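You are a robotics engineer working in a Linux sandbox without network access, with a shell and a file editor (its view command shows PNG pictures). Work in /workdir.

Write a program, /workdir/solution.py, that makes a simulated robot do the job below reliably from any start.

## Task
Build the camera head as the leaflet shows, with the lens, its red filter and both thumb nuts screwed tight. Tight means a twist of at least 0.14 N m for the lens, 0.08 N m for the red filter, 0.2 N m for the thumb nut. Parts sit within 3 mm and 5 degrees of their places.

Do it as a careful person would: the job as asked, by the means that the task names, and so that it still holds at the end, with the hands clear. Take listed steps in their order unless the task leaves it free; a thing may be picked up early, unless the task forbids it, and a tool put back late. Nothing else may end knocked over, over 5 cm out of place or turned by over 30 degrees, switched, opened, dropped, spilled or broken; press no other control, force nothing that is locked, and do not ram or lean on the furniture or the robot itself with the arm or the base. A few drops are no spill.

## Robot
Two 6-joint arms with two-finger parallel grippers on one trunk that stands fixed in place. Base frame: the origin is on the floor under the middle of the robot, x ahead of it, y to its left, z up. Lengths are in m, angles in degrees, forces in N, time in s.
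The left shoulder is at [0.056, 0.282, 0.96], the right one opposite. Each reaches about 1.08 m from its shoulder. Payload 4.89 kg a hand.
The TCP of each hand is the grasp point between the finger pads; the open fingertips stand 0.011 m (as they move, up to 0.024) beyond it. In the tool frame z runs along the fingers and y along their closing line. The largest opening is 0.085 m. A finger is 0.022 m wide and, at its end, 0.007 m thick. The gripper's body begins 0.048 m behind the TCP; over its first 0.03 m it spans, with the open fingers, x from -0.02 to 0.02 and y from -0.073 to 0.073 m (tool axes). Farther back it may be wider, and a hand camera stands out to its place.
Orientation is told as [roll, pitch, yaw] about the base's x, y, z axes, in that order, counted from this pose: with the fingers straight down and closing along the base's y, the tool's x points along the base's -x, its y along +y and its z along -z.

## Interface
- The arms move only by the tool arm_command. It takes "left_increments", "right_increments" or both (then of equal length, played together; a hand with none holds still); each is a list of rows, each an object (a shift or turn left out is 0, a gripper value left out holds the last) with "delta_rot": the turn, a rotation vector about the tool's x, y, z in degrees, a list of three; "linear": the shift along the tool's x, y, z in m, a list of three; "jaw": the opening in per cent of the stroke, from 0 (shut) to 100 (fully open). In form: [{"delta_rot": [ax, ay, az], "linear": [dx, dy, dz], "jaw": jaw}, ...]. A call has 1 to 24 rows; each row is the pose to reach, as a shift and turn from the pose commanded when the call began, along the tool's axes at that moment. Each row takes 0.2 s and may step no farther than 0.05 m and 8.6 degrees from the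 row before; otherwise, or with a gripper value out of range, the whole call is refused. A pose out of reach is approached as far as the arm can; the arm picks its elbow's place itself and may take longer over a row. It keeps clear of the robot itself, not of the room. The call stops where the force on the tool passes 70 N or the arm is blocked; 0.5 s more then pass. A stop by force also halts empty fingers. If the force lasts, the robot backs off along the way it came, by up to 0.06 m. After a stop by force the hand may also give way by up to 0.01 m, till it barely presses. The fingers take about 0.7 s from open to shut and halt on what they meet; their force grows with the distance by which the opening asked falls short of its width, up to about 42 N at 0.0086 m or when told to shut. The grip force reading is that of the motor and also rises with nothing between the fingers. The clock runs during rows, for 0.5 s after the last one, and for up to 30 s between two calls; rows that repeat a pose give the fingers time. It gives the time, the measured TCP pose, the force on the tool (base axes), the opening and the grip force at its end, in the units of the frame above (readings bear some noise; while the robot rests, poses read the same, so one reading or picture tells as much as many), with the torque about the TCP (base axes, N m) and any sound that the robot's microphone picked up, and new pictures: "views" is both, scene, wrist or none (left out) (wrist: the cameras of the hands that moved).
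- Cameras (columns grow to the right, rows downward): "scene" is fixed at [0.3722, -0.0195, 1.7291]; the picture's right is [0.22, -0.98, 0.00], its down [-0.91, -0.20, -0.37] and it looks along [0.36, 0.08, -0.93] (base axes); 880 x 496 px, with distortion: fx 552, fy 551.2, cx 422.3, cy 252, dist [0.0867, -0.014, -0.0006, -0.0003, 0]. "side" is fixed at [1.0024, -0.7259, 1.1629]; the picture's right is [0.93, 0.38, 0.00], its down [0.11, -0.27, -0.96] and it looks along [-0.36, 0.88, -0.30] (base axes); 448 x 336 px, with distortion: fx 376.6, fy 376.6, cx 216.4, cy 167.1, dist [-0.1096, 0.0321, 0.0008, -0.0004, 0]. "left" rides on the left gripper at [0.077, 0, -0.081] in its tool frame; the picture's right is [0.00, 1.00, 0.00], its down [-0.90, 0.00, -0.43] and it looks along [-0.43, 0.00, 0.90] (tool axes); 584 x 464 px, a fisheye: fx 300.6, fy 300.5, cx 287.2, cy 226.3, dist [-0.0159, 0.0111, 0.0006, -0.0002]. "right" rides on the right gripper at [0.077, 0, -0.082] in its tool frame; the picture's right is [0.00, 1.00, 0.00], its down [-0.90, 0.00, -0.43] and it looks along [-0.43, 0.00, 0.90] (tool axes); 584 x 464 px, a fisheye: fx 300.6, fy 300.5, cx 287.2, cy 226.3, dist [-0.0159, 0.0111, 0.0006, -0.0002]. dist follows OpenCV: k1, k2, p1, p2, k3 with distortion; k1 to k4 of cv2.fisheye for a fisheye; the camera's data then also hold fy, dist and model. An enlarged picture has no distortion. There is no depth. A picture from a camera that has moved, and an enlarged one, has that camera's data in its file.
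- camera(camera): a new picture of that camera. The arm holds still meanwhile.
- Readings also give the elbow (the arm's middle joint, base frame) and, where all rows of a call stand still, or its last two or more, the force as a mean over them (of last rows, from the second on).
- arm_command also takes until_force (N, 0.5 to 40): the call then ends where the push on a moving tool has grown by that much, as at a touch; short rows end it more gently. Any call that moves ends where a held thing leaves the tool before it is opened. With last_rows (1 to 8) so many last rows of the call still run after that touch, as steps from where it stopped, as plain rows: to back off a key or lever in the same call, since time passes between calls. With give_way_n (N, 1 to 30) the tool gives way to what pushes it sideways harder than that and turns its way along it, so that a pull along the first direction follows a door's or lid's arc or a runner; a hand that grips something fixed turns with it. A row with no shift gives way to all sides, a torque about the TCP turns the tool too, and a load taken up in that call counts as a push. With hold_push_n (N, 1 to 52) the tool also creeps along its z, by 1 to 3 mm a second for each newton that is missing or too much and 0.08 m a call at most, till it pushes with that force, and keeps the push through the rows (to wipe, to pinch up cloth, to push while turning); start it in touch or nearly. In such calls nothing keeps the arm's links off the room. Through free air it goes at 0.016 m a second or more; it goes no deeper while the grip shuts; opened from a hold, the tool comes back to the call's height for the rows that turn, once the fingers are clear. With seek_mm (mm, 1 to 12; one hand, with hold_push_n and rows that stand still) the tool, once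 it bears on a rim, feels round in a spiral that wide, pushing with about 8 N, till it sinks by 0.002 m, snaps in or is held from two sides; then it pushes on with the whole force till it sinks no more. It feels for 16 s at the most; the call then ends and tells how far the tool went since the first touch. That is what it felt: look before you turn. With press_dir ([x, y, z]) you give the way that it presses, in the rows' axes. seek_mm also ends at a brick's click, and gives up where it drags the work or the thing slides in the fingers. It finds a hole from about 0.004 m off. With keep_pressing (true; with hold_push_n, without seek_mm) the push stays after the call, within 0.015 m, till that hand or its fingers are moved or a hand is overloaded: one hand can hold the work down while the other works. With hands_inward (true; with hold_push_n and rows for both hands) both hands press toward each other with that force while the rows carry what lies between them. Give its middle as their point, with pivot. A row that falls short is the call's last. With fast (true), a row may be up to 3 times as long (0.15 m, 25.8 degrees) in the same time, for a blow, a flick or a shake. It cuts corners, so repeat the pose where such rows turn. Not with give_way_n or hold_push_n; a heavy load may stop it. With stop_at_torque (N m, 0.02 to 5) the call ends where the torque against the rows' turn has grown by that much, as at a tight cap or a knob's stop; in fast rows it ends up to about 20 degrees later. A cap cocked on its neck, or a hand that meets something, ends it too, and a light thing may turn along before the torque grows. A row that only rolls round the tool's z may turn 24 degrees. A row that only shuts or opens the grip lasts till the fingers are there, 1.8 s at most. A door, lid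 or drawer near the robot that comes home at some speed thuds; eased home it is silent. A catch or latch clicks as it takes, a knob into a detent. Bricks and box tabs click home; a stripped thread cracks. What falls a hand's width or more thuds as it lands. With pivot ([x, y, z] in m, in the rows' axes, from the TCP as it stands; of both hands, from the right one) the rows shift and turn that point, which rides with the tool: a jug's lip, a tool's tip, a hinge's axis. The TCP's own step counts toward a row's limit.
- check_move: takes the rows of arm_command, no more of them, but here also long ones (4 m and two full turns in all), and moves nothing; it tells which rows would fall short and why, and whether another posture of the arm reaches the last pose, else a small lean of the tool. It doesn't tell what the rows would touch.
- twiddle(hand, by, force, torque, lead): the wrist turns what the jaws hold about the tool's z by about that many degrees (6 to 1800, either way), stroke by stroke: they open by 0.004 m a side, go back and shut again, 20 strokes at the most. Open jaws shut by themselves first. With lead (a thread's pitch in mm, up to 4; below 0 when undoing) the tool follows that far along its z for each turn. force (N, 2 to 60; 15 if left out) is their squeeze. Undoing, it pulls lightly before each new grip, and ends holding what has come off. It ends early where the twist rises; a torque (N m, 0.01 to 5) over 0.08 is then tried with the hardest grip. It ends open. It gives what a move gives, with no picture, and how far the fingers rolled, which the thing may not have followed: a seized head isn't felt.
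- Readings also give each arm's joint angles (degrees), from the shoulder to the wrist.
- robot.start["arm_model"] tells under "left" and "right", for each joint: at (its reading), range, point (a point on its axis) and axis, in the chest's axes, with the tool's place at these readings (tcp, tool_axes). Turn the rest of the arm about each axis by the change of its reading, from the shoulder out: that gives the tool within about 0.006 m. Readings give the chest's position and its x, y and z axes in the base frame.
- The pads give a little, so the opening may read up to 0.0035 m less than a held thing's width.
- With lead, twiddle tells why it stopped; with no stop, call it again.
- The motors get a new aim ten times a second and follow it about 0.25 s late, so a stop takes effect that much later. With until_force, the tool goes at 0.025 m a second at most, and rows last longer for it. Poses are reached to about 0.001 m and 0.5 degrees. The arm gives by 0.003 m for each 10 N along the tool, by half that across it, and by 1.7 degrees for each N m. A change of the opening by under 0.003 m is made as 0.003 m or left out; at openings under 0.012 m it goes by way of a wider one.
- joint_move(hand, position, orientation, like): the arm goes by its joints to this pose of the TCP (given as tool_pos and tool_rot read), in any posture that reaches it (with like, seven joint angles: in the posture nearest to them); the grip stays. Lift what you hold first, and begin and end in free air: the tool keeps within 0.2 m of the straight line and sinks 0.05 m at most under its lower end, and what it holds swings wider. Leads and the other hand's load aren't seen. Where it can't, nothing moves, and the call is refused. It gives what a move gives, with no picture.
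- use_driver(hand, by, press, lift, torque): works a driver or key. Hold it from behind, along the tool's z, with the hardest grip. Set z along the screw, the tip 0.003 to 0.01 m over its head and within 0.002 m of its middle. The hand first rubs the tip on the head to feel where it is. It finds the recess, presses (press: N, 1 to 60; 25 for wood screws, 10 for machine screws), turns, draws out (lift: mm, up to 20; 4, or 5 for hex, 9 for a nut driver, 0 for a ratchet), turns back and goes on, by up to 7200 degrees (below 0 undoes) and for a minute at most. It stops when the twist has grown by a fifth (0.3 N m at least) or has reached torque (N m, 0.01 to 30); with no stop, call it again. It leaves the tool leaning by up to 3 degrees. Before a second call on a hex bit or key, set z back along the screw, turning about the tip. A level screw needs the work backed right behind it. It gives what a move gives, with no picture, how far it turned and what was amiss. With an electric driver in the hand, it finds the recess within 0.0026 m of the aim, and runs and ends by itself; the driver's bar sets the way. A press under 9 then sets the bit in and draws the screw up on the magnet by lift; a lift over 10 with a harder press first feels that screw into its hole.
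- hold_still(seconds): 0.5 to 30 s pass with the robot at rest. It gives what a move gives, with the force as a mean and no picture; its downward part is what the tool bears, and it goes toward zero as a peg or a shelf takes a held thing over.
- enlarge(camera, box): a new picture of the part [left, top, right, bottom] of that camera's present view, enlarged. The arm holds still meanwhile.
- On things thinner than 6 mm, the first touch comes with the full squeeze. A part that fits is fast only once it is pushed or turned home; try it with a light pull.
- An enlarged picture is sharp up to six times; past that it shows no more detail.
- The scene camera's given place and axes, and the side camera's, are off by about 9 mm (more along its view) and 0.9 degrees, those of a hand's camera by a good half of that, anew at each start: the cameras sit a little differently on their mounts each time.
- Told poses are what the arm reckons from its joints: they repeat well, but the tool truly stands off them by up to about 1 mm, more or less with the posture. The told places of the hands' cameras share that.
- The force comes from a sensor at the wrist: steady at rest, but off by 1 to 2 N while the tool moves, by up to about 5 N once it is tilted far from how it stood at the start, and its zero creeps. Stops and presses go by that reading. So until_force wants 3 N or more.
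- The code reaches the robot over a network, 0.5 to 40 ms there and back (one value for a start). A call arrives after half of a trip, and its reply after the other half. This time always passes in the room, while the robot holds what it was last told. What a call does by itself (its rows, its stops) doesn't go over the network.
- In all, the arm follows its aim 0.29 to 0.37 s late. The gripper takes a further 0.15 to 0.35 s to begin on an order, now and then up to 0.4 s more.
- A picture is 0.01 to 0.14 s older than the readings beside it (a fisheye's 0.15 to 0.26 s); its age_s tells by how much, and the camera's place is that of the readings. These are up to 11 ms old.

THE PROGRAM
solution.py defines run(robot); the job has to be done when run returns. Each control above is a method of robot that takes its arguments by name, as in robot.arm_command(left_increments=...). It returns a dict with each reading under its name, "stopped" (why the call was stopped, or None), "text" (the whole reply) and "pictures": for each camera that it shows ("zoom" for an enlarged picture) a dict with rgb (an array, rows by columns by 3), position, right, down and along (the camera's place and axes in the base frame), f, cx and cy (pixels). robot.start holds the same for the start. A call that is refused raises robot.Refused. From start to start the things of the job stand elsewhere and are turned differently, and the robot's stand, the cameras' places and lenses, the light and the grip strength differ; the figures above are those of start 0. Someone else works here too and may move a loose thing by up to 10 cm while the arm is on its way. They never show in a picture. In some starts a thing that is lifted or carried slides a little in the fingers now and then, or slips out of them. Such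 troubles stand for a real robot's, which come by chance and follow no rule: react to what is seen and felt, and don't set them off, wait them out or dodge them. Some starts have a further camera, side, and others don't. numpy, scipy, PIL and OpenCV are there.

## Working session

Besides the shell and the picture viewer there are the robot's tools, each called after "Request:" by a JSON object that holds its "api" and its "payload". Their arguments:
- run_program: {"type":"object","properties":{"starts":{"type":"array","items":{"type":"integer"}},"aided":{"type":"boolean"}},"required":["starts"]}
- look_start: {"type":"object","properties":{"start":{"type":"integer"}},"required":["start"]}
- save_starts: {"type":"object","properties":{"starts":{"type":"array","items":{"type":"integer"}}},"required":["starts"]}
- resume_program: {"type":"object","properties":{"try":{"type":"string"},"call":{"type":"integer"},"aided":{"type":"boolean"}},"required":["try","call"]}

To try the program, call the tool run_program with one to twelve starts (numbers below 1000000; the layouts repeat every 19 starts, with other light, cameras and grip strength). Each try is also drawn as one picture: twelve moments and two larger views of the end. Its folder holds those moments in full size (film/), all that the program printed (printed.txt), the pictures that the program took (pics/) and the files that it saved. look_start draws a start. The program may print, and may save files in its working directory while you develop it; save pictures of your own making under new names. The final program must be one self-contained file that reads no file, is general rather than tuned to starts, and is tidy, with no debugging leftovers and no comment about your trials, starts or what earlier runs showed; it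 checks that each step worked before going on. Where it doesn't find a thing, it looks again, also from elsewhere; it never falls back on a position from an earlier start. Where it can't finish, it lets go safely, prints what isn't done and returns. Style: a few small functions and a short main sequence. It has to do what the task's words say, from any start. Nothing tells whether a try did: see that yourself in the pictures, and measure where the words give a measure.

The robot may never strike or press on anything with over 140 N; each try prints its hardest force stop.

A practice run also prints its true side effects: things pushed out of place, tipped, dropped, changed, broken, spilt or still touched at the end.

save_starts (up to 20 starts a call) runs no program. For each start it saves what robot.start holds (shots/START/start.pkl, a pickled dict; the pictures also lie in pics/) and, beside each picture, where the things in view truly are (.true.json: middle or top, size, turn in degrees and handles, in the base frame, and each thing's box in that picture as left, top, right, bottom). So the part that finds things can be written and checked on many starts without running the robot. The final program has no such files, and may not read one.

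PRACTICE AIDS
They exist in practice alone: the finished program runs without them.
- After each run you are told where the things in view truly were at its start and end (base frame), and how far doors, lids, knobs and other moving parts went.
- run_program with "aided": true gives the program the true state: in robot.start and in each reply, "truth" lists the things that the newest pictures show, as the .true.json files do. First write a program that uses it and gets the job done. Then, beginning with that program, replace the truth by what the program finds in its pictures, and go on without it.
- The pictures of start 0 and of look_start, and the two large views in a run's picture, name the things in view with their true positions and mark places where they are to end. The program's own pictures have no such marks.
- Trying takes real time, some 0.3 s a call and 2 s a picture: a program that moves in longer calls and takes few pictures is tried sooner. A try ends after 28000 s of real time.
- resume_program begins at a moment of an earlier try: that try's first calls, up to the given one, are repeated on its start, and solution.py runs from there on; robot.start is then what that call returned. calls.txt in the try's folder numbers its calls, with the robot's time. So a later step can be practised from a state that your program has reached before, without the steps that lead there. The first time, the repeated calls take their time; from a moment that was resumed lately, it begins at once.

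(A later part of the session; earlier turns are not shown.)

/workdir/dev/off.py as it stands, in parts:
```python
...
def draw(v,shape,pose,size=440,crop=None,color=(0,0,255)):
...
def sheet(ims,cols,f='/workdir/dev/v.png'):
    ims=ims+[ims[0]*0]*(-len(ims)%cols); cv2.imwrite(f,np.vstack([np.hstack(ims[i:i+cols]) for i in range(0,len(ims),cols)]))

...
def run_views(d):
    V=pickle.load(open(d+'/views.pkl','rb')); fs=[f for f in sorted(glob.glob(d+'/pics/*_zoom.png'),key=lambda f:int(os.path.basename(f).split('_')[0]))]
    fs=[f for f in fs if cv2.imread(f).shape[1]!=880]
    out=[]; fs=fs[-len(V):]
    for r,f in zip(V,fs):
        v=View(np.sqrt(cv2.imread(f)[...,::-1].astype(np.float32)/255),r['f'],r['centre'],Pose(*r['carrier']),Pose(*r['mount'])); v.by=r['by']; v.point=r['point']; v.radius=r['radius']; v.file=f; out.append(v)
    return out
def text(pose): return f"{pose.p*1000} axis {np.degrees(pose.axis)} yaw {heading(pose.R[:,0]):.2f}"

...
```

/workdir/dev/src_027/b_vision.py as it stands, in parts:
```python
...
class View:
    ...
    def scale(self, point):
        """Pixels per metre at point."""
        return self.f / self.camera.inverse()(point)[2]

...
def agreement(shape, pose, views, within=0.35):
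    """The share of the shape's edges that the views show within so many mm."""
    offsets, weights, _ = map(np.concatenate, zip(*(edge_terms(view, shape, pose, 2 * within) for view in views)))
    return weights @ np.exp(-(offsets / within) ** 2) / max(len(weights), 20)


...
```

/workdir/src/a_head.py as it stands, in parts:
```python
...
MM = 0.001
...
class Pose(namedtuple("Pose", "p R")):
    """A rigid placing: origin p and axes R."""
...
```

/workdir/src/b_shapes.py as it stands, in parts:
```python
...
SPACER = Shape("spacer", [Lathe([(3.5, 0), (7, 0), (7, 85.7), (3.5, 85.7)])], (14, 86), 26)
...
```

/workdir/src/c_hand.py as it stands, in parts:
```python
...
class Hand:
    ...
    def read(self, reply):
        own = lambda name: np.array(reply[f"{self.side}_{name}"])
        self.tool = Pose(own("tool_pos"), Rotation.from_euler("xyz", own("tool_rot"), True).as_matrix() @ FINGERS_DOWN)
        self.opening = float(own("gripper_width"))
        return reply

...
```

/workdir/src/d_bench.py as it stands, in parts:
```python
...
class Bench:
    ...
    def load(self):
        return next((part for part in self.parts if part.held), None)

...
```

```bash
cd /workdir; cat dev/hook.py; cat dev/off.py; cat dev/exp20.py; cat dev/lg2.sh; ls runs/040_start113 runs/040_start113/pics | head -40; cat runs/040_start113/printed.txt | tail -40
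```

```text
import pickle, sys, time
np.set_printoptions(suppress=True, linewidth=200, precision=2)
VIEWS = []; CALLS = [0]; LOG = open('log.txt', 'w'); CLOCK = [0.0]
def log(*a): print(*a, file=LOG, flush=True)
def text(pose): return f"{pose.p*1000} axis {np.degrees(pose.axis)} yaw {heading(pose.R[:,0]):.2f}"
def _names(skip=2, n=4):
    f = sys._getframe(skip); names = []
    while f and len(names) < n:
        if not f.f_code.co_name.startswith(('_', '<')) and f.f_code.co_name not in ('command', 'play'): names.append(f.f_code.co_name)
        f = f.f_back
    return names
class Spy:
    def __init__(s, robot, start=None): s.robot, s.start, s.Refused = robot, start or robot.start, robot.Refused
    def __getattr__(s, name):
        def _call(**k):
            r = getattr(s.robot, name)(**k); CALLS[0] += 1
            side = 'left' if 'left_increments' in k or k.get('hand') == 'left' else 'right'
            o = {a: b for a, b in k.items() if not a.endswith('increments') and a != 'hand'}
            if name == 'enlarge':
                if 'truth' in r: s.truth = r['truth']
                return r
            CLOCK[0] = r.get('clock', 0)
            extra = {a: r[a] for a in r if not a.startswith(('right', 'left', 'chest', 'stopped')) and a not in ('clock', 'text', 'pictures', 'stopped', 'truth')}
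            log(f"#{CALLS[0]} t{r.get('clock')} {'<'.join(_names(2,3))} {o or ''} p{np.array(r[side+'_tool_pos'])*1000} r{r[side+'_tool_rot']} F{r[side+'_wrist_force']} M{r[side+'_moment']} w{r[side+'_gripper_width']*1000:.1f} g{r[side+'_gripper_force']:.0f}", (r['stopped'] or '')[:150].replace('stopped in ','').replace(' (right hand)','').replace('the commanded pose','cp').replace('the force on the tool changed by as much as was asked','TOUCH'), extra or '')
            if k.get('seek_mm'): log('   TEXT', [l for l in r['text'].split('\n') if not l.startswith(('right', 'left', 'clock', 'chest'))])
            return r
        return _call
_look = Hand.look
def _logged(self, point, radius):
    v = _look(self, point, radius)
    VIEWS.append(dict(by=_names(2), call=CALLS[0], point=point, radius=radius, f=v.f, centre=v.centre, carrier=tuple(v.carrier), mount=tuple(v.mount), opening=self.opening))
    pickle.dump(VIEWS, open('views.pkl', 'wb')); log(f"#{CALLS[0]} view {len(VIEWS)-1}", '<'.join(_names(2,3)))
    return v
Hand.look = _logged
def state(b): return dict(board=tuple(b.board), body=tuple(b.body), leaflet=tuple(b.leaflet), mount=tuple(b.hand.mount), side=b.hand.side, call=CALLS[0],
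    done=next(n for n in range(8) if len(BODY.solids) + sum(len(s.shape.solids) for s in SEATS[:n]) == len(b.head.solids)),
    parts=[(p.shape.name, p.pose and tuple(p.pose), p.held and tuple(p.held)) for p in b.parts])
STATES = {}
def mark(b, what):
    STATES[CALLS[0]] = state(b); pickle.dump(STATES, open('states.pkl', 'wb')); log(f'== {what} at call {CALLS[0]} cpu {time.process_time():.0f}')
def revive(robot, folder, call, now=None):
    st = pickle.load(open(f'/workdir/runs/{folder}/states.pkl', 'rb'))[call]; CALLS[0] = now or call
    start = pickle.load(open(f'/workdir/runs/{folder}/start.pkl', 'rb')); pickle.dump(start, open('start.pkl', 'wb'))
    b = Bench(Spy(robot, start))
    if st['side'] != 'right': b.hand, b.idle = b.idle, b.hand
    b.board, b.body, b.leaflet, b.hand.mount = (Pose(*st[k]) for k in ('board', 'body', 'leaflet', 'mount'))
    shapes = {s.shape.name: s.shape for s in SEATS}
    for name, pose, held in st['parts']:
        b.parts.append(Part(shapes[name], pose and Pose(*pose))); b.parts[-1].held = held and Pose(*held)
    for s in SEATS[:st['done']]: b.head = b.head.joined(s.shape, s.place)
    b.to_do = SEATS[st['done']:]
    b.hand.rest(); return b, st['done']
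def _wrap(name, show):
    inner = globals()[name]
    def _outer(*a, **k):
        r = inner(*a, **k); show(r, *a); return r
    _outer.__name__ = name
    globals()[name] = _outer
def _rel(b, pose): return text(b.body.inverse() @ pose)
def _truth(b, name):
    return [(t['centre'], t['tilt'], t['yaw']) for t in b.robot.__dict__.get('truth', []) if t['name'] == name]
_wrap('find_bench', lambda r, b: log('   bench', b.hand.side, text(b.board), text(b.body), text(b.leaflet)))
_wrap('resect', lambda r, body, mount, sightings, lee: log('   resect', len(sightings), r[2], text(r[0]), np.r_[(CAMERA_MOUNT.inverse() @ r[1]).p*1000, turn_of((CAMERA_MOUNT.inverse() @ r[1]).R)] if lee[6] else ''))
_wrap('survey', lambda r, b: (log('   survey', [(p.shape.name, p.pose and (p.middle*1000).round().tolist()) for p in b.parts]), mark(b, 'surveyed')))
_wrap('agreement', lambda r, shape, *a: log(f'      agree {shape.name} {r:.2f}') if _names(3,1) not in (['best_fit'], ['best']) else None)
_wrap('best_fit', lambda r, shape, *a: log(f'      best {shape.name} {r[0]:.2f}', text(r[1])))
_wrap('measure', lambda r, b, p: log('   measure', p.shape.name, r > .47, p.middle*1000, f'tilt {angle(p.pose.axis, Z):.1f}', _truth(b, p.shape.name)))
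_wrap('choose_grip', lambda g, b, p: log('   grip', g.straight, f'open {g.opening*1000:.0f} lean {angle(g.tool.axis,-Z):.0f}', text(g.tool.inverse() @ g.pose)))
_wrap('pick', lambda r, b, p, g: (log('   picked', text(p.held)), mark(b, 'picked')))
_wrap('regard', lambda r, b, p: log('   held', text(p.held), f'slid {r*1000:.2f}'))
_wrap('sight_body', lambda r, b, h: log(f'   body moved {r*1000:.2f}', _truth(b, 'camera body')))
_wrap('present', lambda r, b, p, s: mark(b, 'presented'))
_wrap('insert', lambda r, b, p, s: (log('   inserted', _rel(b, b.hand.tool @ p.held)), mark(b, 'inserted')))
_wrap('confirm', lambda r, b, s: log('   confirmed', text(b.body @ upright(s.place)), _truth(b, s.shape.name)))
_wrap('install', lambda r, b, s: (mark(b, 'installed ' + s.shape.name), print('done', s.shape.name, CLOCK[0])))
_recover = recover
def recover(b):
    if b.body: mark(b, 'recover')
    _recover(b)
_failed = Failed.__init__
def _finit(self, *a): log('   !! Failed', a, _names(2, 3)); _failed(self, *a)
Failed.__init__ = _finit
_Bench = Bench.__init__
def _init(self, robot):
    if not isinstance(robot, Spy):
        pickle.dump({k: v for k, v in robot.start.items() if k != 'truth'}, open('start.pkl', 'wb')); robot = Spy(robot)
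    _Bench(self, robot)
Bench.__init__ = _init
_wrap('close_fit', lambda r, b, p, *a: log(f'      fit {r[0]:.2f}@{angle(r[1].axis, Z):.0f}') if r[0] > .4 else None)
import sys,pickle,glob,time,json,os
for f in sorted(os.path.basename(f)[:-3] for f in glob.glob('/workdir/src/*.py')): exec(compile(open(f'/workdir/src/{f}.py').read(),f,'exec'))
np.set_printoptions(suppress=True,linewidth=200,precision=2)
def loadv(f,mount=None):
    p=pickle.load(open(f+'.pkl','rb')); p['rgb']=cv2.imread(f+'.png')[...,::-1].copy()
    R=Rotation.from_matrix(np.c_[p['right'],p['down'],p['along']]).as_matrix()
    return View.of(p,Pose(p['tool_p'],R@CAMERA_MOUNT.R.T),mount or CAMERA_MOUNT)
def draw(v,shape,pose,size=440,crop=None,color=(0,0,255)):
    im=(v.image[...,::-1]*255).astype(np.uint8).copy(); _,uv,_=v.outline(shape,pose,shape.width/25)
    if crop:
        c=v.pixels(pose(shape.middle)); h=shape.reach*crop*v.scale(pose(shape.middle)); sc=size/2/h
        M=np.c_[np.eye(2)*sc,size/2-c*sc]
    else: M=np.c_[np.eye(2)*size/max(im.shape[:2]),[0,0]]
    im=cv2.warpAffine(im,M,(size,size),flags=cv2.INTER_CUBIC)
    for q in uv@M[:,:2].T+M[:,2]: cv2.circle(im,tuple(q.round().astype(int)),0,color,-1)
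    return im
def sheet(ims,cols,f='/workdir/dev/v.png'):
    ims=ims+[ims[0]*0]*(-len(ims)%cols); cv2.imwrite(f,np.vstack([np.hstack(ims[i:i+cols]) for i in range(0,len(ims),cols)]))

def scene_view(n):
    K=np.array([[n['f'],0,n['cx']],[0,n.get('fy',n['f']),n['cy']],[0,0,1]]); K2=K.copy(); K2[1,1]=n['f']
    p=dict(n); p['rgb']=cv2.undistort(n['rgb'],K,np.array(n['dist']),None,K2) if 'dist' in n else n['rgb']
    return View.of(p,camera_pose(p))
TRUTH=pickle.load(open('/workdir/dev/truth.pkl','rb'))
def true(s,name): return [t for t in TRUTH[s%19] if t['name']==name]
SH={'lens':LENS,'red filter':FILTER,'spacer':SPACER,'ring light':RING,'thumb nut':NUT}
def true_pose(t,board):
    shape=SH[t['name']]; c=np.array(t['centre']); tilt=t['tilt']
    if shape is LENS: d=level(t['yaw']+180)
    else:
        q=board.inverse()(c); d=board.R@(X*np.sign(q[0]) if abs(q[0])-.31>abs(q[1])-.16 else Y*np.sign(q[1]))
    a=Z*np.cos(np.radians(tilt))+d*np.sin(np.radians(tilt))
    return shape.about(c,turn(swing(Z,a))@turn(Z*t['yaw']))
class FakeRobot:
    def __init__(s,n): s.start=pickle.load(open(f'/workdir/shots/{n%19}/start.pkl','rb'))
def true_bench(s):
    b=Bench(FakeRobot(s)); t=true(s,'camera kit board')[0]; b.board=upright(t['centre'][:2]+[0.75],t['yaw']); b.body=b.board@upright((0,.045,0))
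    tl=true(s,'leaflet'); L={0:(-20,330,0),3:(0,310,0),6:(0,360,0),7:(0,330,0),16:(0,330,0)}
    P=upright(tl[0]['centre'][:2]+[0.74],tl[0]['yaw']) if tl else b.board@upright((L[s%19][0]*MM,L[s%19][1]*MM,-.01))
    b.leaflet=P@Pose(-Y*0.0965,turn(-X*30))
    b.parts=[Part(SH[t['name']],true_pose(t,b.board)) for t in TRUTH[s%19] if t['name'] in SH]
    b.hand,b.idle=sorted((b.hand,b.idle),key=lambda hand:norm(hand.shoulder-b.body.p)+0.1*hand.sign)
    b.hand.tool=b.hand.home
    def play(poses): b.rows+=len(poses)+4.5; b.hand.tool=poses[-1] if poses else b.hand.tool
    b.rows=0; b.hand.play=play; b.hand.look=lambda p,r:None
    return b
np.set_printoptions(suppress=True,linewidth=200,precision=2)
def run_views(d):
    V=pickle.load(open(d+'/views.pkl','rb')); fs=[f for f in sorted(glob.glob(d+'/pics/*_zoom.png'),key=lambda f:int(os.path.basename(f).split('_')[0]))]
    fs=[f for f in fs if cv2.imread(f).shape[1]!=880]
    out=[]; fs=fs[-len(V):]
    for r,f in zip(V,fs):
        v=View(np.sqrt(cv2.imread(f)[...,::-1].astype(np.float32)/255),r['f'],r['centre'],Pose(*r['carrier']),Pose(*r['mount'])); v.by=r['by']; v.point=r['point']; v.radius=r['radius']; v.file=f; out.append(v)
    return out
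def text(pose): return f"{pose.p*1000} axis {np.degrees(pose.axis)} yaw {heading(pose.R[:,0]):.2f}"

def sdp(b,part,held):
    spots=free_spots(b,part)
    for rest in product(RESTS,(0,3*MM,6*MM)):
        t=set_down_pose(b,part,held,spots,*rest)
        if t: b.drop=rest[1]; return t


def run(robot):
    b, done = revive(robot, '035_start101', 300, 302)
    part = b.load; part.pose, part.held = None, None
    print(persist(b, install, SEATS[4]))
# very brief log: one line per part
for d in "$@"; do echo "=== $d"; python3 - $d <<'PY'
import re,sys
out=''
for l in open('/workdir/runs/'+sys.argv[1]+'/log.txt'):
    s=l.strip(); n=lambda t:[float(x) for x in re.findall(r'-?\d+\.?\d*(?:e-?\d+)?',t)]
    if s.startswith('agree board'): out+=' board '+s.split()[-1]
    elif s.startswith('fit '): out+=' '+s[4:]
    elif s.startswith('measure'): out+=' M:%s%s;'%(s.split()[1][:4],'' if 'True' in s else ' NO')
    elif s.startswith('grip'): out+=' G%s/l%s/o%s'%(s.split()[1][0],s.split()[5],s.split()[3])
    elif s.startswith('best'): out+=' b'+re.search(r'\d\.\d\d',s).group()
    elif s.startswith('held'): v=n(s); out+=' h(%.1f %.1f %.1f|%.0f %.0f)'%tuple(v[:5])+('~%.1f'%v[-1] if 'slid' in s else '')
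    elif s.startswith('body moved') and n(s)[0]>1.2: out+=' BODY%.1f'%n(s)[0]
    elif s.startswith('inserted'): out+=' in(%.1f %.1f %.1f)'%tuple(n(s)[:3])
    elif s.startswith('confirmed'): out+=' ok%+.1f'%(best-n(s)[2])
    elif '!! Failed' in s: out+=' \n   !!'+s[9:150]+'\n  '
    elif s.startswith('== '):
        if 'installed' in s or 'surveyed' in s: print(out,'@',s.split()[-3],'t',t); out=''
    elif s.startswith('#') and ' view ' not in s:
        t=s.split()[1][1:]; stop=re.search(r' g-?\d+ ?(.*?)( \{|$)',s).group(1).strip()
        if 'twiddle' in s: out+=' T%s:%s%s'%(re.search(r"torque': ([\d.]{1,4})",s).group(1),re.search(r"rolled': (-?\d+)",s).group(1),'!' if 'torque asked' in s else stop and '['+stop+']')
        elif 'seek_mm' in s: out+=' SEEK'
        elif 'feel<insert' in s: out+=' f' if stop else ' f-'; g=re.search(r' g(\d+)',s).group(1); out+='g'+g
        elif 'feel<set' in s: out+=' down' if stop else ' down(no touch)'
        elif stop: out+=' STOP[%s %s]'%(s.split()[2],stop[:80])
    if s.startswith('best'): best=n(s[s.index('['):])[2]
print(out)
PY
done
runs/040_start113:
calls.txt
film
film.png
log.txt
pics
printed.txt
solution.py
start.pkl
states.pkl
views.pkl

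runs/040_start113/pics:
000_left.json
000_left.png
000_right.json
000_right.png
000_scene.json
000_scene.png
000_side.json
000_side.png
006_zoom.json
006_zoom.png
010_zoom.json
010_zoom.png
011_zoom.json
011_zoom.png
012_zoom.json
012_zoom.png
013_zoom.json
013_zoom.png
016_zoom.json
016_zoom.png
017_zoom.json
017_zoom.png
018_zoom.json
018_zoom.png
019_zoom.json
019_zoom.png
022_zoom.json
done lens 404.4
done red filter 583.9
done spacer 650.6
install: it slipped out of the fingers
install: the spacer has been moved
install: the spacer has been moved
install: the spacer has been moved
install: the spacer has been moved
install: the spacer has been moved
install: the spacer has been moved
install: the spacer has been moved
Not fitted: spacer, ring light, thumb nut, thumb nut
```

```bash
cd /workdir; bash dev/lg2.sh 040_start115; grep -n "STOP\|!!" runs/040_start115/log.txt | head -20; cat dev/t27.py; cat dev/t30.py
```

```text
=== 040_start115
 board 0.87 0.59@11 0.59@11 M:ring; 0.79@1 0.45@180 M:thum; 0.81@50 0.46@129 M:thum; 0.77@0 0.41@174 M:red; 0.66@90 M:lens; @ 65 t 129.2
 0.67@90 M:lens; GF/l20/o49 b0.83 h(-33.4 -0.1 26.2|53 0)~1.9 down 0.77@0 M:lens; GT/l0/o49 STOP[move<lift<pick row 8: the held thing left the tool; cp is now the measured one] 
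   !! ('it slipped out of the fingers',) ['move', 'lift', 'pick']
   0.68@0 M:lens; GT/l0/o49 b0.74 h(-0.1 0.1 50.2|0 -0)~0.5 b0.75 h(-0.1 0.1 50.2|-0 -0)~0.1 fg39 b0.74 h(0.0 0.1 50.1|-0 -0)~0.1 in(0.4 -0.3 56.8) T0.1:360 T0.1:360 T0.1:360 T0.1:317! T0.2:0! b0.85 ok-0.3 @ 170 t 462.1
 0.72@1 0.40@168 M:red; GT/l0/o50 b0.81 h(-0.2 -0.0 27.7|0 -0)~1.1 b0.80 h(-0.0 -0.0 27.6|-0 -0)~0.3 fg40 b0.79 h(-0.1 -0.0 27.6|-0 -0)~0.0 in(-0.1 0.0 96.9) T0.1:360 T0.1:360 T0.1:317! T0.14:0! b0.87 ok-0.5 @ 222 t 653.0
 0.64@180 0.64@0 M:spac; GT/l0/o28 b0.79 h(-0.4 0.2 85.1|0 -0)~0.9 b0.82 h(-0.5 0.1 85.1|0 -0)~0.1 fg40 in(60.4 0.6 11.1) b0.91 ok-1.6 @ 258 t 720.4
 0.67@0 0.67@180 M:spac; GT/l0/o28 b0.79 h(0.0 0.0 84.3|-0 -0)~0.6 b0.81 h(-0.1 0.0 84.5|-0 -0)~0.2 fg40 fg40 SEEK fg40 in(-59.9 0.5 10.9) b0.90 ok-1.8 @ 298 t 790.9
 0.60@11 0.60@11 M:ring; GT/l11/o85 b0.63 h(0.2 -0.1 16.3|0 -0)~0.7 b0.62 h(0.2 -0.1 16.2|-0 -0)~0.3 fg40 b0.58 h(0.1 -0.1 16.2|0 -1)~0.8 in(0.2 0.6 85.6) b0.64 ok-0.4 @ 338 t 877.2
 0.88@0 0.42@179 M:thum; GT/l0/o39 b0.88 h(-0.7 -0.0 28.8|1 -0)~1.3 b0.88 h(-0.6 0.0 28.6|1 -0)~0.3 fg40 b0.88 h(-0.5 0.0 28.5|1 -0)~0.2 in(60.5 -0.1 110.1) T0.1:360 T0.1:360 T0.1:360 T0.1:360 T0.1:360 T0.1:360 T0.1:1! T0.26:6! BODY1.3 b0.93 ok-0.0 @ 414 t 1195.0
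 0.85@50 0.48@126 M:thum; GF/l23/o39 STOP[travel<set_down<fetch row 5: the held thing left the tool; cp is now the measured one] 
   !! ('it slipped out of the fingers',) ['travel', 'set_down', 'fetch']
   M:thum NO; M:thum NO; M:thum NO; 
   !! ('the thumb nut is nowhere to be seen',) ['locate', 'fetch', 'install']
   M:thum NO; M:thum NO; 
   !! ('the thumb nut is nowhere to be seen',) ['locate', 'fetch', 'install']
   M:thum NO; M:thum NO; 
   !! ('the thumb nut is nowhere to be seen',) ['locate', 'fetch', 'install']
   M:thum NO; M:thum NO; 
   !! ('the thumb nut is nowhere to be seen',) ['locate', 'fetch', 'install']
   M:thum NO; M:thum NO; 
   !! ('the thumb nut is nowhere to be seen',) ['locate', 'fetch', 'install']
   M:thum NO; M:thum NO; M:thum NO; M:thum NO; 
   !! ('the thumb nut is nowhere to be seen',) ['locate', 'fetch', 'install']
   M:thum NO; M:thum NO; 
   !! ('the thumb nut is nowhere to be seen',) ['locate', 'fetch', 'install']
  
183:   !! Failed ('it slipped out of the fingers',) ['move', 'lift', 'pick']
716:   !! Failed ('it slipped out of the fingers',) ['travel', 'set_down', 'fetch']
832:   !! Failed ('the thumb nut is nowhere to be seen',) ['locate', 'fetch', 'install']
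932:   !! Failed ('the thumb nut is nowhere to be seen',) ['locate', 'fetch', 'install']
1031:   !! Failed ('the thumb nut is nowhere to be seen',) ['locate', 'fetch', 'install']
1130:   !! Failed ('the thumb nut is nowhere to be seen',) ['locate', 'fetch', 'install']
1229:   !! Failed ('the thumb nut is nowhere to be seen',) ['locate', 'fetch', 'install']
1361:   !! Failed ('the thumb nut is nowhere to be seen',) ['locate', 'fetch', 'install']
1460:   !! Failed ('the thumb nut is nowhere to be seen',) ['locate', 'fetch', 'install']
exec(open('/workdir/dev/off.py').read())
d='/workdir/runs/035_start101'
V=run_views(d); ST=pickle.load(open(d+'/states.pkl','rb'))
st=ST[287]; held=[Pose(*p[2]) for p in st['parts'] if p[2]][0]; body=Pose(*st['body'])
ims=[draw(V[90],RING,V[90].carrier@held,660), draw(V[87],BODY,body,660), draw(V[94],BODY,body,660), draw(V[86],RING,upright([.5503,-.6155,.75],69),660)]
sheet(ims,2)
exec(open('/workdir/dev/off.py').read())
ims=[]
for d,idx in (('031_start90',(34,35)),('035_start97',(34,35)),('031_start94',(45,46)),('027_start72',(39,40))):
    d='/workdir/runs/'+d; V=run_views(d); ST=pickle.load(open(d+'/states.pkl','rb')); st=ST[min(ST)]
    class R: start=pickle.load(open(d+'/start.pkl','rb'))
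    b=Bench(R); b.board,b.body,b.leaflet=(Pose(*st[k]) for k in ('board','body','leaflet'))
    views=[V[i] for i in idx]; b.views=lambda *a:views
    part=Part(LENS,LENS.about(views[0].point,np.eye(3))); b.parts=[part]
    print(measure(b,part),text(part.pose),part.middle,views[0].point,[agreement(LENS,part.pose,[v]) for v in views])
    ims+=[cv2.convertScaleAbs(draw(v,LENS,part.pose,330),alpha=1.4) for v in views]
sheet(ims,4)
```

```bash
cd /workdir; sed -n 690,725p runs/040_start115/log.txt | cut -c1-260; echo ------; grep -n "" runs/040_start113/log.txt | sed -n 395,520p | cut -c1-220
```

```text
   measure thumb nut True [ 362.87 -350.46  751.84] tilt 50.3 []
   grip False open 39 lean 23 [ 4.75  0.   28.83] axis [-28.65   0.   -49.62] yaw 72.50
#419 t1210.9 jaws<pick<fetch  p[ 374.6 -332.6  873.2] r[0.2, -10.1, 59.6] F[-0.2, -0.9, -0.7] M[0.13, -0.02, 0.03] w37.5 g0  
#420 t1216.4 travel<pick<fetch  p[ 369.7 -369.8  822.4] r[-2.6, 20.1, -85.8] F[-0.7, -0.1, 0.3] M[-0.02, -0.08, -0.01] w37.5 g0  
#421 t1218.2 travel<pick<fetch  p[ 368.7 -376.5  813.3] r[-12.7, 19.0, -111.7] F[-0.5, 0.2, 0.5] M[-0.09, -0.06, -0.01] w37.5 g0  
#422 view 120 pick<fetch<install
      agree thumb nut 0.82
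#423 t1219.9 move<settle<pick  p[ 366.2 -367.9  789.8] r[-12.5, 18.6, -111.1] F[-0.3, 0.4, 0.3] M[-0.09, -0.04, 0.0] w37.5 g0  
#424 t1221.6 settle<pick<fetch  p[ 366.3 -367.   788.8] r[-13.3, 18.6, -112.0] F[-0.3, 0.0, 0.1] M[-0.01, -0.04, 0.0] w37.5 g0  
#425 t1223.2 settle<pick<fetch  p[ 366.3 -367.   789.3] r[-12.9, 18.9, -111.4] F[-0.6, 0.1, 0.2] M[-0.04, -0.08, -0.01] w37.5 g0  
#426 t1224.7 settle<pick<fetch  p[ 366.  -367.4  789.5] r[-12.9, 18.9, -111.4] F[-0.3, 0.0, 0.1] M[-0.02, -0.04, 0.0] w37.5 g0  
#427 t1226.1 settle<pick<fetch  p[ 366.1 -367.5  789.3] r[-12.9, 18.9, -111.4] F[-0.6, -0.2, 0.4] M[-0.01, -0.08, -0.02] w37.5 g0  
#428 t1227.6 feel<pick<fetch {'until_force': 6} p[ 364.6 -360.3  771.3] r[-12.9, 18.9, -111.4] F[-0.3, -0.1, 0.5] M[-0.04, -0.05, 0.0] w37.5 g0  
#429 t1229.2 move<settle<pick  p[ 364.6 -360.1  771.4] r[-12.5, 18.5, -111.3] F[-0.4, -0.1, 0.6] M[-0.04, -0.08, 0.0] w37.5 g0  
#430 t1230.9 settle<pick<fetch  p[ 364.8 -360.   772.4] r[-12.8, 18.9, -112.0] F[-0.5, 0.3, 0.6] M[-0.08, -0.07, -0.03] w37.5 g0  
#431 t1232.5 settle<pick<fetch  p[ 363.9 -360.2  771.6] r[-13.2, 18.7, -111.5] F[0.0, 0.7, 0.4] M[-0.13, -0.02, 0.02] w37.5 g0  
#432 t1234.2 settle<pick<fetch  p[ 365.  -360.2  771.7] r[-12.5, 18.6, -111.3] F[-0.3, 0.3, -0.3] M[-0.03, -0.05, 0.01] w37.5 g0  
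#433 t1235.6 settle<pick<fetch  p[ 364.9 -360.1  771.2] r[-12.5, 18.5, -111.3] F[-0.6, 0.5, 0.1] M[-0.08, -0.09, -0.02] w37.5 g0  
#434 t1237.1 settle<pick<fetch  p[ 364.7 -360.3  771.3] r[-12.5, 18.6, -111.3] F[-0.3, 0.6, 0.3] M[-0.11, -0.03, -0.01] w37.5 g0  
#435 t1238.5 settle<pick<fetch  p[ 364.5 -360.4  771.7] r[-12.5, 18.6, -111.3] F[-0.3, 0.3, 0.0] M[-0.05, -0.04, -0.01] w37.5 g0  
#436 t1240.0 jaws<pick<fetch  p[ 364.6 -360.4  771.5] r[-12.5, 18.5, -111.3] F[-0.4, 0.3, 0.0] M[-0.06, -0.06, -0.02] w24.8 g40  
#437 t1242.2 move<lift<pick  p[ 364.6 -360.6  817.3] r[-12.5, 18.5, -111.3] F[-0.4, 0.5, -0.9] M[-0.07, -0.05, -0.04] w24.8 g40  
   picked [ 4.99 -0.01 28.91] axis [-28.79   0.11 -49.53] yaw 180.00
== picked at call 437 cpu 171
#438 t1247.8 travel<set_down<fetch  p[ 341.7 -161.1  910.4] r[17.4, -16.5, -18.8] F[0.3, -0.6, -0.3] M[0.07, 0.06, 0.05] w24.8 g40  
#439 t1249.2 travel<set_down<fetch  p[ 336.2 -105.4  910.6] r[3.9, -28.4, 8.5] F[0.1, -1.5, -0.4] M[0.18, 0.01, 0.11] w0.0 g32 row 5: the held thing left the tool; cp is now the measured one {'heard': 'thud'}
   !! Failed ('it slipped out of the fingers',) ['travel', 'set_down', 'fetch']
== recover at call 439 cpu 171
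#440 t1250.7 rest<recover<recover {'seconds': 1} p[ 336.1 -105.4  910.6] r[3.9, -28.4, 8.6] F[0.1, -1.4, -0.2] M[0.17, 0.03, 0.11] w0.0 g32  {'heard': 'thud, thud'}
#441 t1252.0 jaws<recover<recover  p[ 336.2 -105.4  910.6] r[3.9, -28.4, 8.6] F[-0.1, -1.3, -0.5] M[0.17, -0.02, 0.11] w5.9 g0  
#442 t1253.6 move<recover<recover  p[ 336.1 -105.6  920.4] r[3.9, -28.4, 8.6] F[0.8, -1.3, -0.7] M[0.16, 0.1, 0.11] w5.9 g0  
#443 t1256.1 travel<views<measure  p[363.7 -91.9 879.5] r[-0.1, -10.1, 30.0] F[-1.0, -0.2, -0.4] M[0.01, -0.12, 0.04] w5.9 g0  
#444 view 121 views<measure<locate
#445 t1259.8 travel<views<measure  p[ 360.8 -117.6  878.5] r[-0.1, -9.8, -44.9] F[-0.2, 0.1, -1.0] M[-0.02, -0.02, 0.01] w5.9 g0  
#446 view 122 views<measure<locate
      agree thumb nut 0.01
------
395:   measure spacer True [631.46 247.72 792.84] tilt 0.0 []
396:   grip True open 28 lean 0 [ 0.    0.   84.36] axis [  0.    0.  -57.3] yaw -140.00
397:#240 t660.8 jaws<pick<fetch  p[650.9 237.  914.3] r[-0.2, -10.0, -30.0] F[-0.2, 0.3, -0.4] M[-0.05, -0.04, -0.02] w27.6 g0  
398:#241 t664.5 travel<pick<fetch  p[631.8 247.6 879.2] r[-0.2, 0.1, 39.9] F[0.0, -0.4, 0.0] M[0.06, 0.02, 0.0] w27.6 g0  
399:#242 view 80 pick<fetch<install
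400:      agree spacer 0.78
401:#243 t666.2 move<settle<pick  p[631.3 248.2 868.1] r[0.3, 0.0, 39.9] F[-0.1, -0.4, 0.0] M[0.05, 0.02, 0.02] w27.6 g0  
402:#244 t667.7 settle<pick<fetch  p[632.2 248.4 868.2] r[0.3, 0.0, 39.9] F[-0.1, -0.4, 0.0] M[0.05, -0.01, 0.01] w27.6 g0  
403:#245 t669.1 settle<pick<fetch  p[632.2 248.3 868.2] r[0.3, 0.0, 39.9] F[-0.2, -0.2, 0.0] M[0.03, -0.01, 0.0] w27.6 g0  
404:#246 t670.6 settle<pick<fetch  p[632.1 248.2 868.2] r[0.3, 0.0, 39.9] F[-0.1, -0.5, -0.1] M[0.08, 0.01, 0.01] w27.6 g0  
405:#247 t672.6 feel<pick<fetch {'until_force': 6} p[632.2 247.9 834.2] r[0.3, 0.0, 39.9] F[-0.3, -0.5, 0.2] M[0.08, -0.03, 0.02] w27.6 g0  
406:#248 t674.3 move<settle<pick  p[632.1 248.  834.3] r[-0.2, 0.1, 40.4] F[0.0, -0.3, -0.1] M[0.06, 0.0, 0.01] w27.6 g0  
407:#249 t676.0 settle<pick<fetch  p[632.  247.9 834.6] r[0.2, -0.4, 39.9] F[-0.4, -0.2, -0.2] M[0.02, -0.03, 0.01] w27.6 g0  
408:#250 t677.6 settle<pick<fetch  p[631.4 248.  833.4] r[-0.2, 0.2, 39.9] F[-0.1, -0.2, -0.1] M[0.03, -0.01, 0.0] w27.6 g0  
409:#251 t679.1 settle<pick<fetch  p[631.4 247.9 834.7] r[-0.2, 0.2, 39.9] F[-0.1, -0.4, -0.3] M[0.05, -0.01, 0.0] w27.6 g0  
410:#252 t680.6 settle<pick<fetch  p[632.4 248.2 833.8] r[-0.2, 0.2, 39.9] F[-0.4, 0.1, 0.1] M[-0.02, -0.04, 0.01] w27.6 g0  
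411:#253 t682.0 settle<pick<fetch  p[632.  247.9 834.2] r[-0.2, 0.2, 39.9] F[-0.3, -0.5, 0.2] M[0.07, -0.02, 0.0] w27.6 g0  
412:#254 t683.3 jaws<pick<fetch  p[632.1 247.9 834.3] r[-0.2, 0.2, 39.9] F[-0.4, -0.5, 0.1] M[0.07, -0.04, -0.01] w14.0 g32  
413:#255 t685.5 move<lift<pick  p[631.6 248.  879.4] r[-0.2, 0.2, 39.9] F[-0.3, 0.0, -0.8] M[0.0, -0.03, -0.01] w14.0 g32  
414:   picked [-0.34  0.15 84.35] axis [  0.2  -0.2 -57.3] yaw 180.00
415:== picked at call 255 cpu 84
416:#256 t687.7 travel<present<install  p[687.7 163.1 964.1] r[0.0, 0.1, 43.6] F[-0.3, -0.1, 0.2] M[0.01, -0.03, -0.01] w0.0 g26 row 8: the held thing left the tool; cp is now the measured one {'heard': 'thud'}
417:   !! Failed ('it slipped out of the fingers',) ['travel', 'present', 'install']
418:== recover at call 256 cpu 84
419:#257 t689.3 rest<recover<recover {'seconds': 1} p[688.2 162.7 964. ] r[0.0, 0.1, 43.6] F[-0.4, -0.3, -0.1] M[0.05, -0.05, 0.01] w0.0 g25  
420:#258 t691.0 jaws<recover<recover  p[688.2 162.7 964. ] r[0.0, 0.1, 43.6] F[-0.4, -0.3, -0.2] M[0.05, -0.04, 0.0] w6.0 g0  
421:#259 t692.6 move<recover<recover  p[688.2 162.7 973.5] r[0.0, 0.1, 43.6] F[0.0, -0.2, -0.7] M[0.03, 0.02, -0.03] w6.0 g0  
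422:#260 t694.7 travel<views<measure  p[707.1 174.1 915.5] r[0.1, -9.9, 30.1] F[0.0, -0.5, 0.0] M[0.08, 0.01, 0.02] w6.0 g0  
423:#261 view 81 views<measure<locate
424:#262 t698.4 travel<views<measure  p[682.2 183.1 913.9] r[0.0, -10.0, 105.0] F[0.2, -0.5, -0.5] M[0.1, 0.04, 0.02] w6.0 g0  
425:#263 view 82 views<measure<locate
426:      agree spacer 0.05
427:      agree spacer 0.14
428:      agree spacer 0.19
429:      agree spacer 0.19
430:      agree spacer 0.07
431:      agree spacer 0.07
432:      agree spacer 0.04
433:      agree spacer 0.16
434:      agree spacer 0.10
435:      agree spacer 0.08
436:   measure spacer False [710.43 153.43 751.66] tilt 68.7 []
437:#264 t709.9 travel<views<sweep  p[690.5 152.2 999.7] r[0.5, 1.3, -50.1] F[0.1, 0.1, -0.7] M[0.0, 0.04, 0.0] w6.0 g0  
438:#265 t711.7 travel<views<sweep  p[ 692.8  147.1 1013.5] r[0.3, -0.2, -74.6] F[-0.3, -0.3, -0.3] M[0.03, -0.03, -0.01] w6.0 g0  
439:#266 view 83 views<sweep<whereabouts
440:#267 t723.8 travel<views<measure  p[633.3 205.  914.6] r[0.3, -9.9, 44.7] F[0.1, -0.8, 0.0] M[0.12, 0.01, 0.03] w6.0 g0  
441:#268 view 84 views<measure<locate
442:#269 t727.5 travel<views<measure  p[636.7 178.  914.4] r[0.0, -10.3, -29.8] F[-0.5, 0.3, -0.1] M[-0.04, -0.06, -0.02] w6.0 g0  
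443:#270 view 85 views<measure<locate
444:      agree spacer 0.41
445:      fit 0.41@91
446:      agree spacer 0.46
447:      fit 0.46@91
448:      agree spacer 0.48
449:      fit 0.47@91
450:      agree spacer 0.36
451:      agree spacer 0.36
452:      agree spacer 0.37
453:      agree spacer 0.41
454:      fit 0.41@88
455:      agree spacer 0.40
456:      agree spacer 0.48
457:      fit 0.41@93
458:      agree spacer 0.36
459:   measure spacer True [610.56 183.38 756.95] tilt 89.2 []
460:   grip False open 28 lean 41 [-46.92   0.    67.39] axis [ 43.89  -0.   -36.83] yaw -90.00
461:#271 t734.5 jaws<pick<fetch  p[636.8 178.  914.4] r[0.0, -10.3, -29.8] F[-0.5, 0.4, 0.0] M[-0.07, -0.05, -0.03] w28.0 g0  
462:#272 t739.0 travel<pick<fetch  p[565.  135.  812.3] r[0.2, -41.0, 46.6] F[0.6, -1.5, -0.2] M[0.24, 0.05, 0.15] w28.0 g0  
463:#273 view 86 pick<fetch<install
464:      agree spacer 0.19
465:   !! Failed ('the spacer has been moved',) ['pick', 'fetch', 'install']
466:== recover at call 273 cpu 103
467:#274 t740.6 rest<recover<recover {'seconds': 1} p[565.  135.  812.4] r[0.2, -41.0, 46.6] F[0.7, -1.4, 0.1] M[0.21, 0.09, 0.15] w28.0 g0  
468:#275 t741.7 jaws<recover<recover  p[565.  135.  812.4] r[0.2, -41.0, 46.6] F[0.8, -1.4, -0.1] M[0.23, 0.08, 0.16] w34.0 g0  
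469:#276 t744.4 move<recover<recover  p[565.6 135.5 920. ] r[0.2, -41.0, 46.6] F[0.4, -1.2, -0.6] M[0.24, 0.0, 0.11] w34.0 g0  
470:#277 t746.9 travel<views<measure  p[624.8 198.6 877.4] r[0.2, -9.9, 45.3] F[0.2, -0.5, -0.2] M[0.09, 0.03, 0.0] w34.0 g0  
471:#278 view 87 views<measure<locate
472:#279 t750.6 travel<views<measure  p[629.5 172.4 877.8] r[-0.1, -10.1, -30.1] F[-0.7, 0.1, -0.1] M[-0.01, -0.09, -0.02] w34.0 g0  
473:#280 view 88 views<measure<locate
474:      agree spacer 0.39
475:      agree spacer 0.39
476:      agree spacer 0.40
477:      agree spacer 0.48
478:      fit 0.47@91
479:      agree spacer 0.39
480:      agree spacer 0.31
481:      agree spacer 0.28
482:      agree spacer 0.30
483:      agree spacer 0.47
484:      fit 0.47@90
485:      agree spacer 0.41
486:      fit 0.41@93
487:   measure spacer True [610.67 183.19 757.27] tilt 89.8 []
488:   grip False open 28 lean 40 [-46.92   0.    67.39] axis [ 43.89   0.   -36.83] yaw -90.00
489:#281 t758.2 jaws<pick<fetch  p[629.5 172.5 877.8] r[-0.1, -10.1, -30.1] F[-0.6, 0.1, -0.4] M[-0.02, -0.08, -0.01] w28.0 g0  
490:#282 t762.7 travel<pick<fetch  p[566.1 135.5 813.6] r[0.4, -40.0, 46.8] F[0.6, -0.9, -0.1] M[0.18, 0.06, 0.11] w28.0 g0  
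491:#283 view 89 pick<fetch<install
492:      agree spacer 0.21
493:   !! Failed ('the spacer has been moved',) ['pick', 'fetch', 'install']
494:== recover at call 283 cpu 109
495:#284 t764.3 rest<recover<recover {'seconds': 1} p[566.1 135.5 813.7] r[0.5, -40.0, 46.8] F[0.6, -1.1, -0.2] M[0.2, 0.05, 0.12] w28.0 g0  
496:#285 t765.5 jaws<recover<recover  p[566.1 135.5 813.6] r[0.5, -40.0, 46.8] F[0.5, -0.9, -0.1] M[0.18, 0.05, 0.11] w34.0 g0  
497:#286 t768.2 move<recover<recover  p[566.4 135.7 919.5] r[0.5, -40.0, 46.8] F[0.9, -1.2, -0.4] M[0.22, 0.08, 0.13] w34.0 g0  
498:#287 t770.5 travel<views<measure  p[626.  197.5 878.6] r[0.1, -10.1, 45.1] F[0.0, -0.5, 0.0] M[0.09, 0.0, 0.01] w34.0 g0  
499:#288 view 90 views<measure<locate
500:#289 t774.2 travel<views<measure  p[628.9 173.  878.5] r[0.0, -10.4, -30.0] F[-0.3, 0.0, -0.1] M[0.0, -0.04, -0.01] w34.0 g0  
501:#290 view 91 views<measure<locate
502:      agree spacer 0.18
503:      agree spacer 0.16
504:      agree spacer 0.39
505:      agree spacer 0.47
506:      fit 0.45@91
507:      agree spacer 0.32
508:      agree spacer 0.42
509:      fit 0.42@89
510:      agree spacer 0.32
511:      agree spacer 0.31
512:      agree spacer 0.32
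513:      agree spacer 0.38
514:   measure spacer False [610.67 183.33 756.96] tilt 88.6 []
515:#291 t781.2 travel<views<sweep  p[ 622.7  193.6 1014.2] r[0.2, 0.1, 44.6] F[0.1, -0.3, -0.3] M[0.06, 0.02, 0.0] w34.0 g0  
516:#292 view 92 views<sweep<whereabouts
517:#293 t787.5 travel<views<measure  p[620.3 193.7 914. ] r[0.1, -10.0, 45.1] F[0.2, -0.4, -0.1] M[0.08, 0.03, 0.03] w34.0 g0  
518:#294 view 93 views<measure<locate
519:#295 t791.2 travel<views<measure  p[623.9 166.9 914.2] r[0.1, -10.1, -29.9] F[-0.3, 0.2, 0.1] M[-0.02, -0.03, -0.01] w34.0 g0  
520:#296 view 94 views<measure<locate
```

View /workdir/runs/040_start113/film.png

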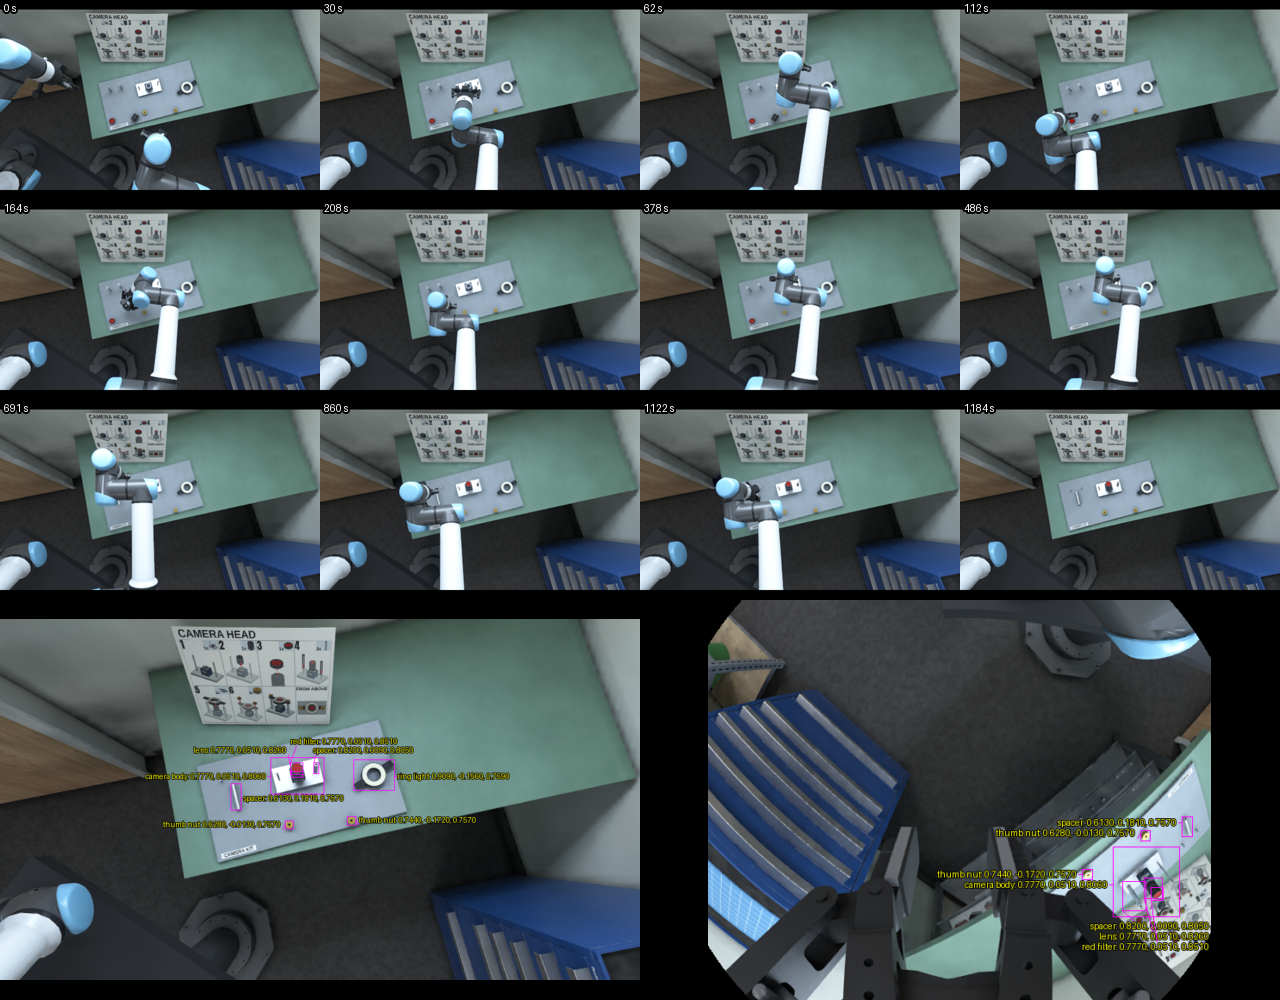

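```bash
cd /workdir; cat > dev/t31.py <<'E'
exec(open('/workdir/dev/off.py').read())
d='/workdir/runs/040_start113'
V=run_views(d); ST=pickle.load(open(d+'/states.pkl','rb')); print(sorted(ST))
st=ST[283]; pose=[Pose(*p[1]) for p in st['parts'] if p[0]=='spacer'][0]
print(text(pose))
ims=[draw(V[i],SPACER,pose,600) for i in (87,88,89,86)]
for i in (87,88,89,86): print(agreement(SPACER,pose,[V[i]]), V[i].image.shape, V[i].scale(pose(SPACER.middle))*MM)
sheet(ims,2)
E
python3 dev/t31.py
```

```text
[65, 82, 112, 117, 125, 148, 163, 168, 176, 198, 216, 221, 228, 235, 255, 256, 273, 283, 331, 347, 424, 434, 444]
[581.34 151.75 757.14] axis [39.08 41.9   0.17] yaw -43.01
0.47244290571534925 (584, 584, 3) 4.143081802186734
0.43426870825514735 (584, 584, 3) 4.16122687879209
0.17686932771915856 (584, 584, 3) 5.246234842331732
0.1765098775094457 (584, 584, 3) 5.279809718904484
```

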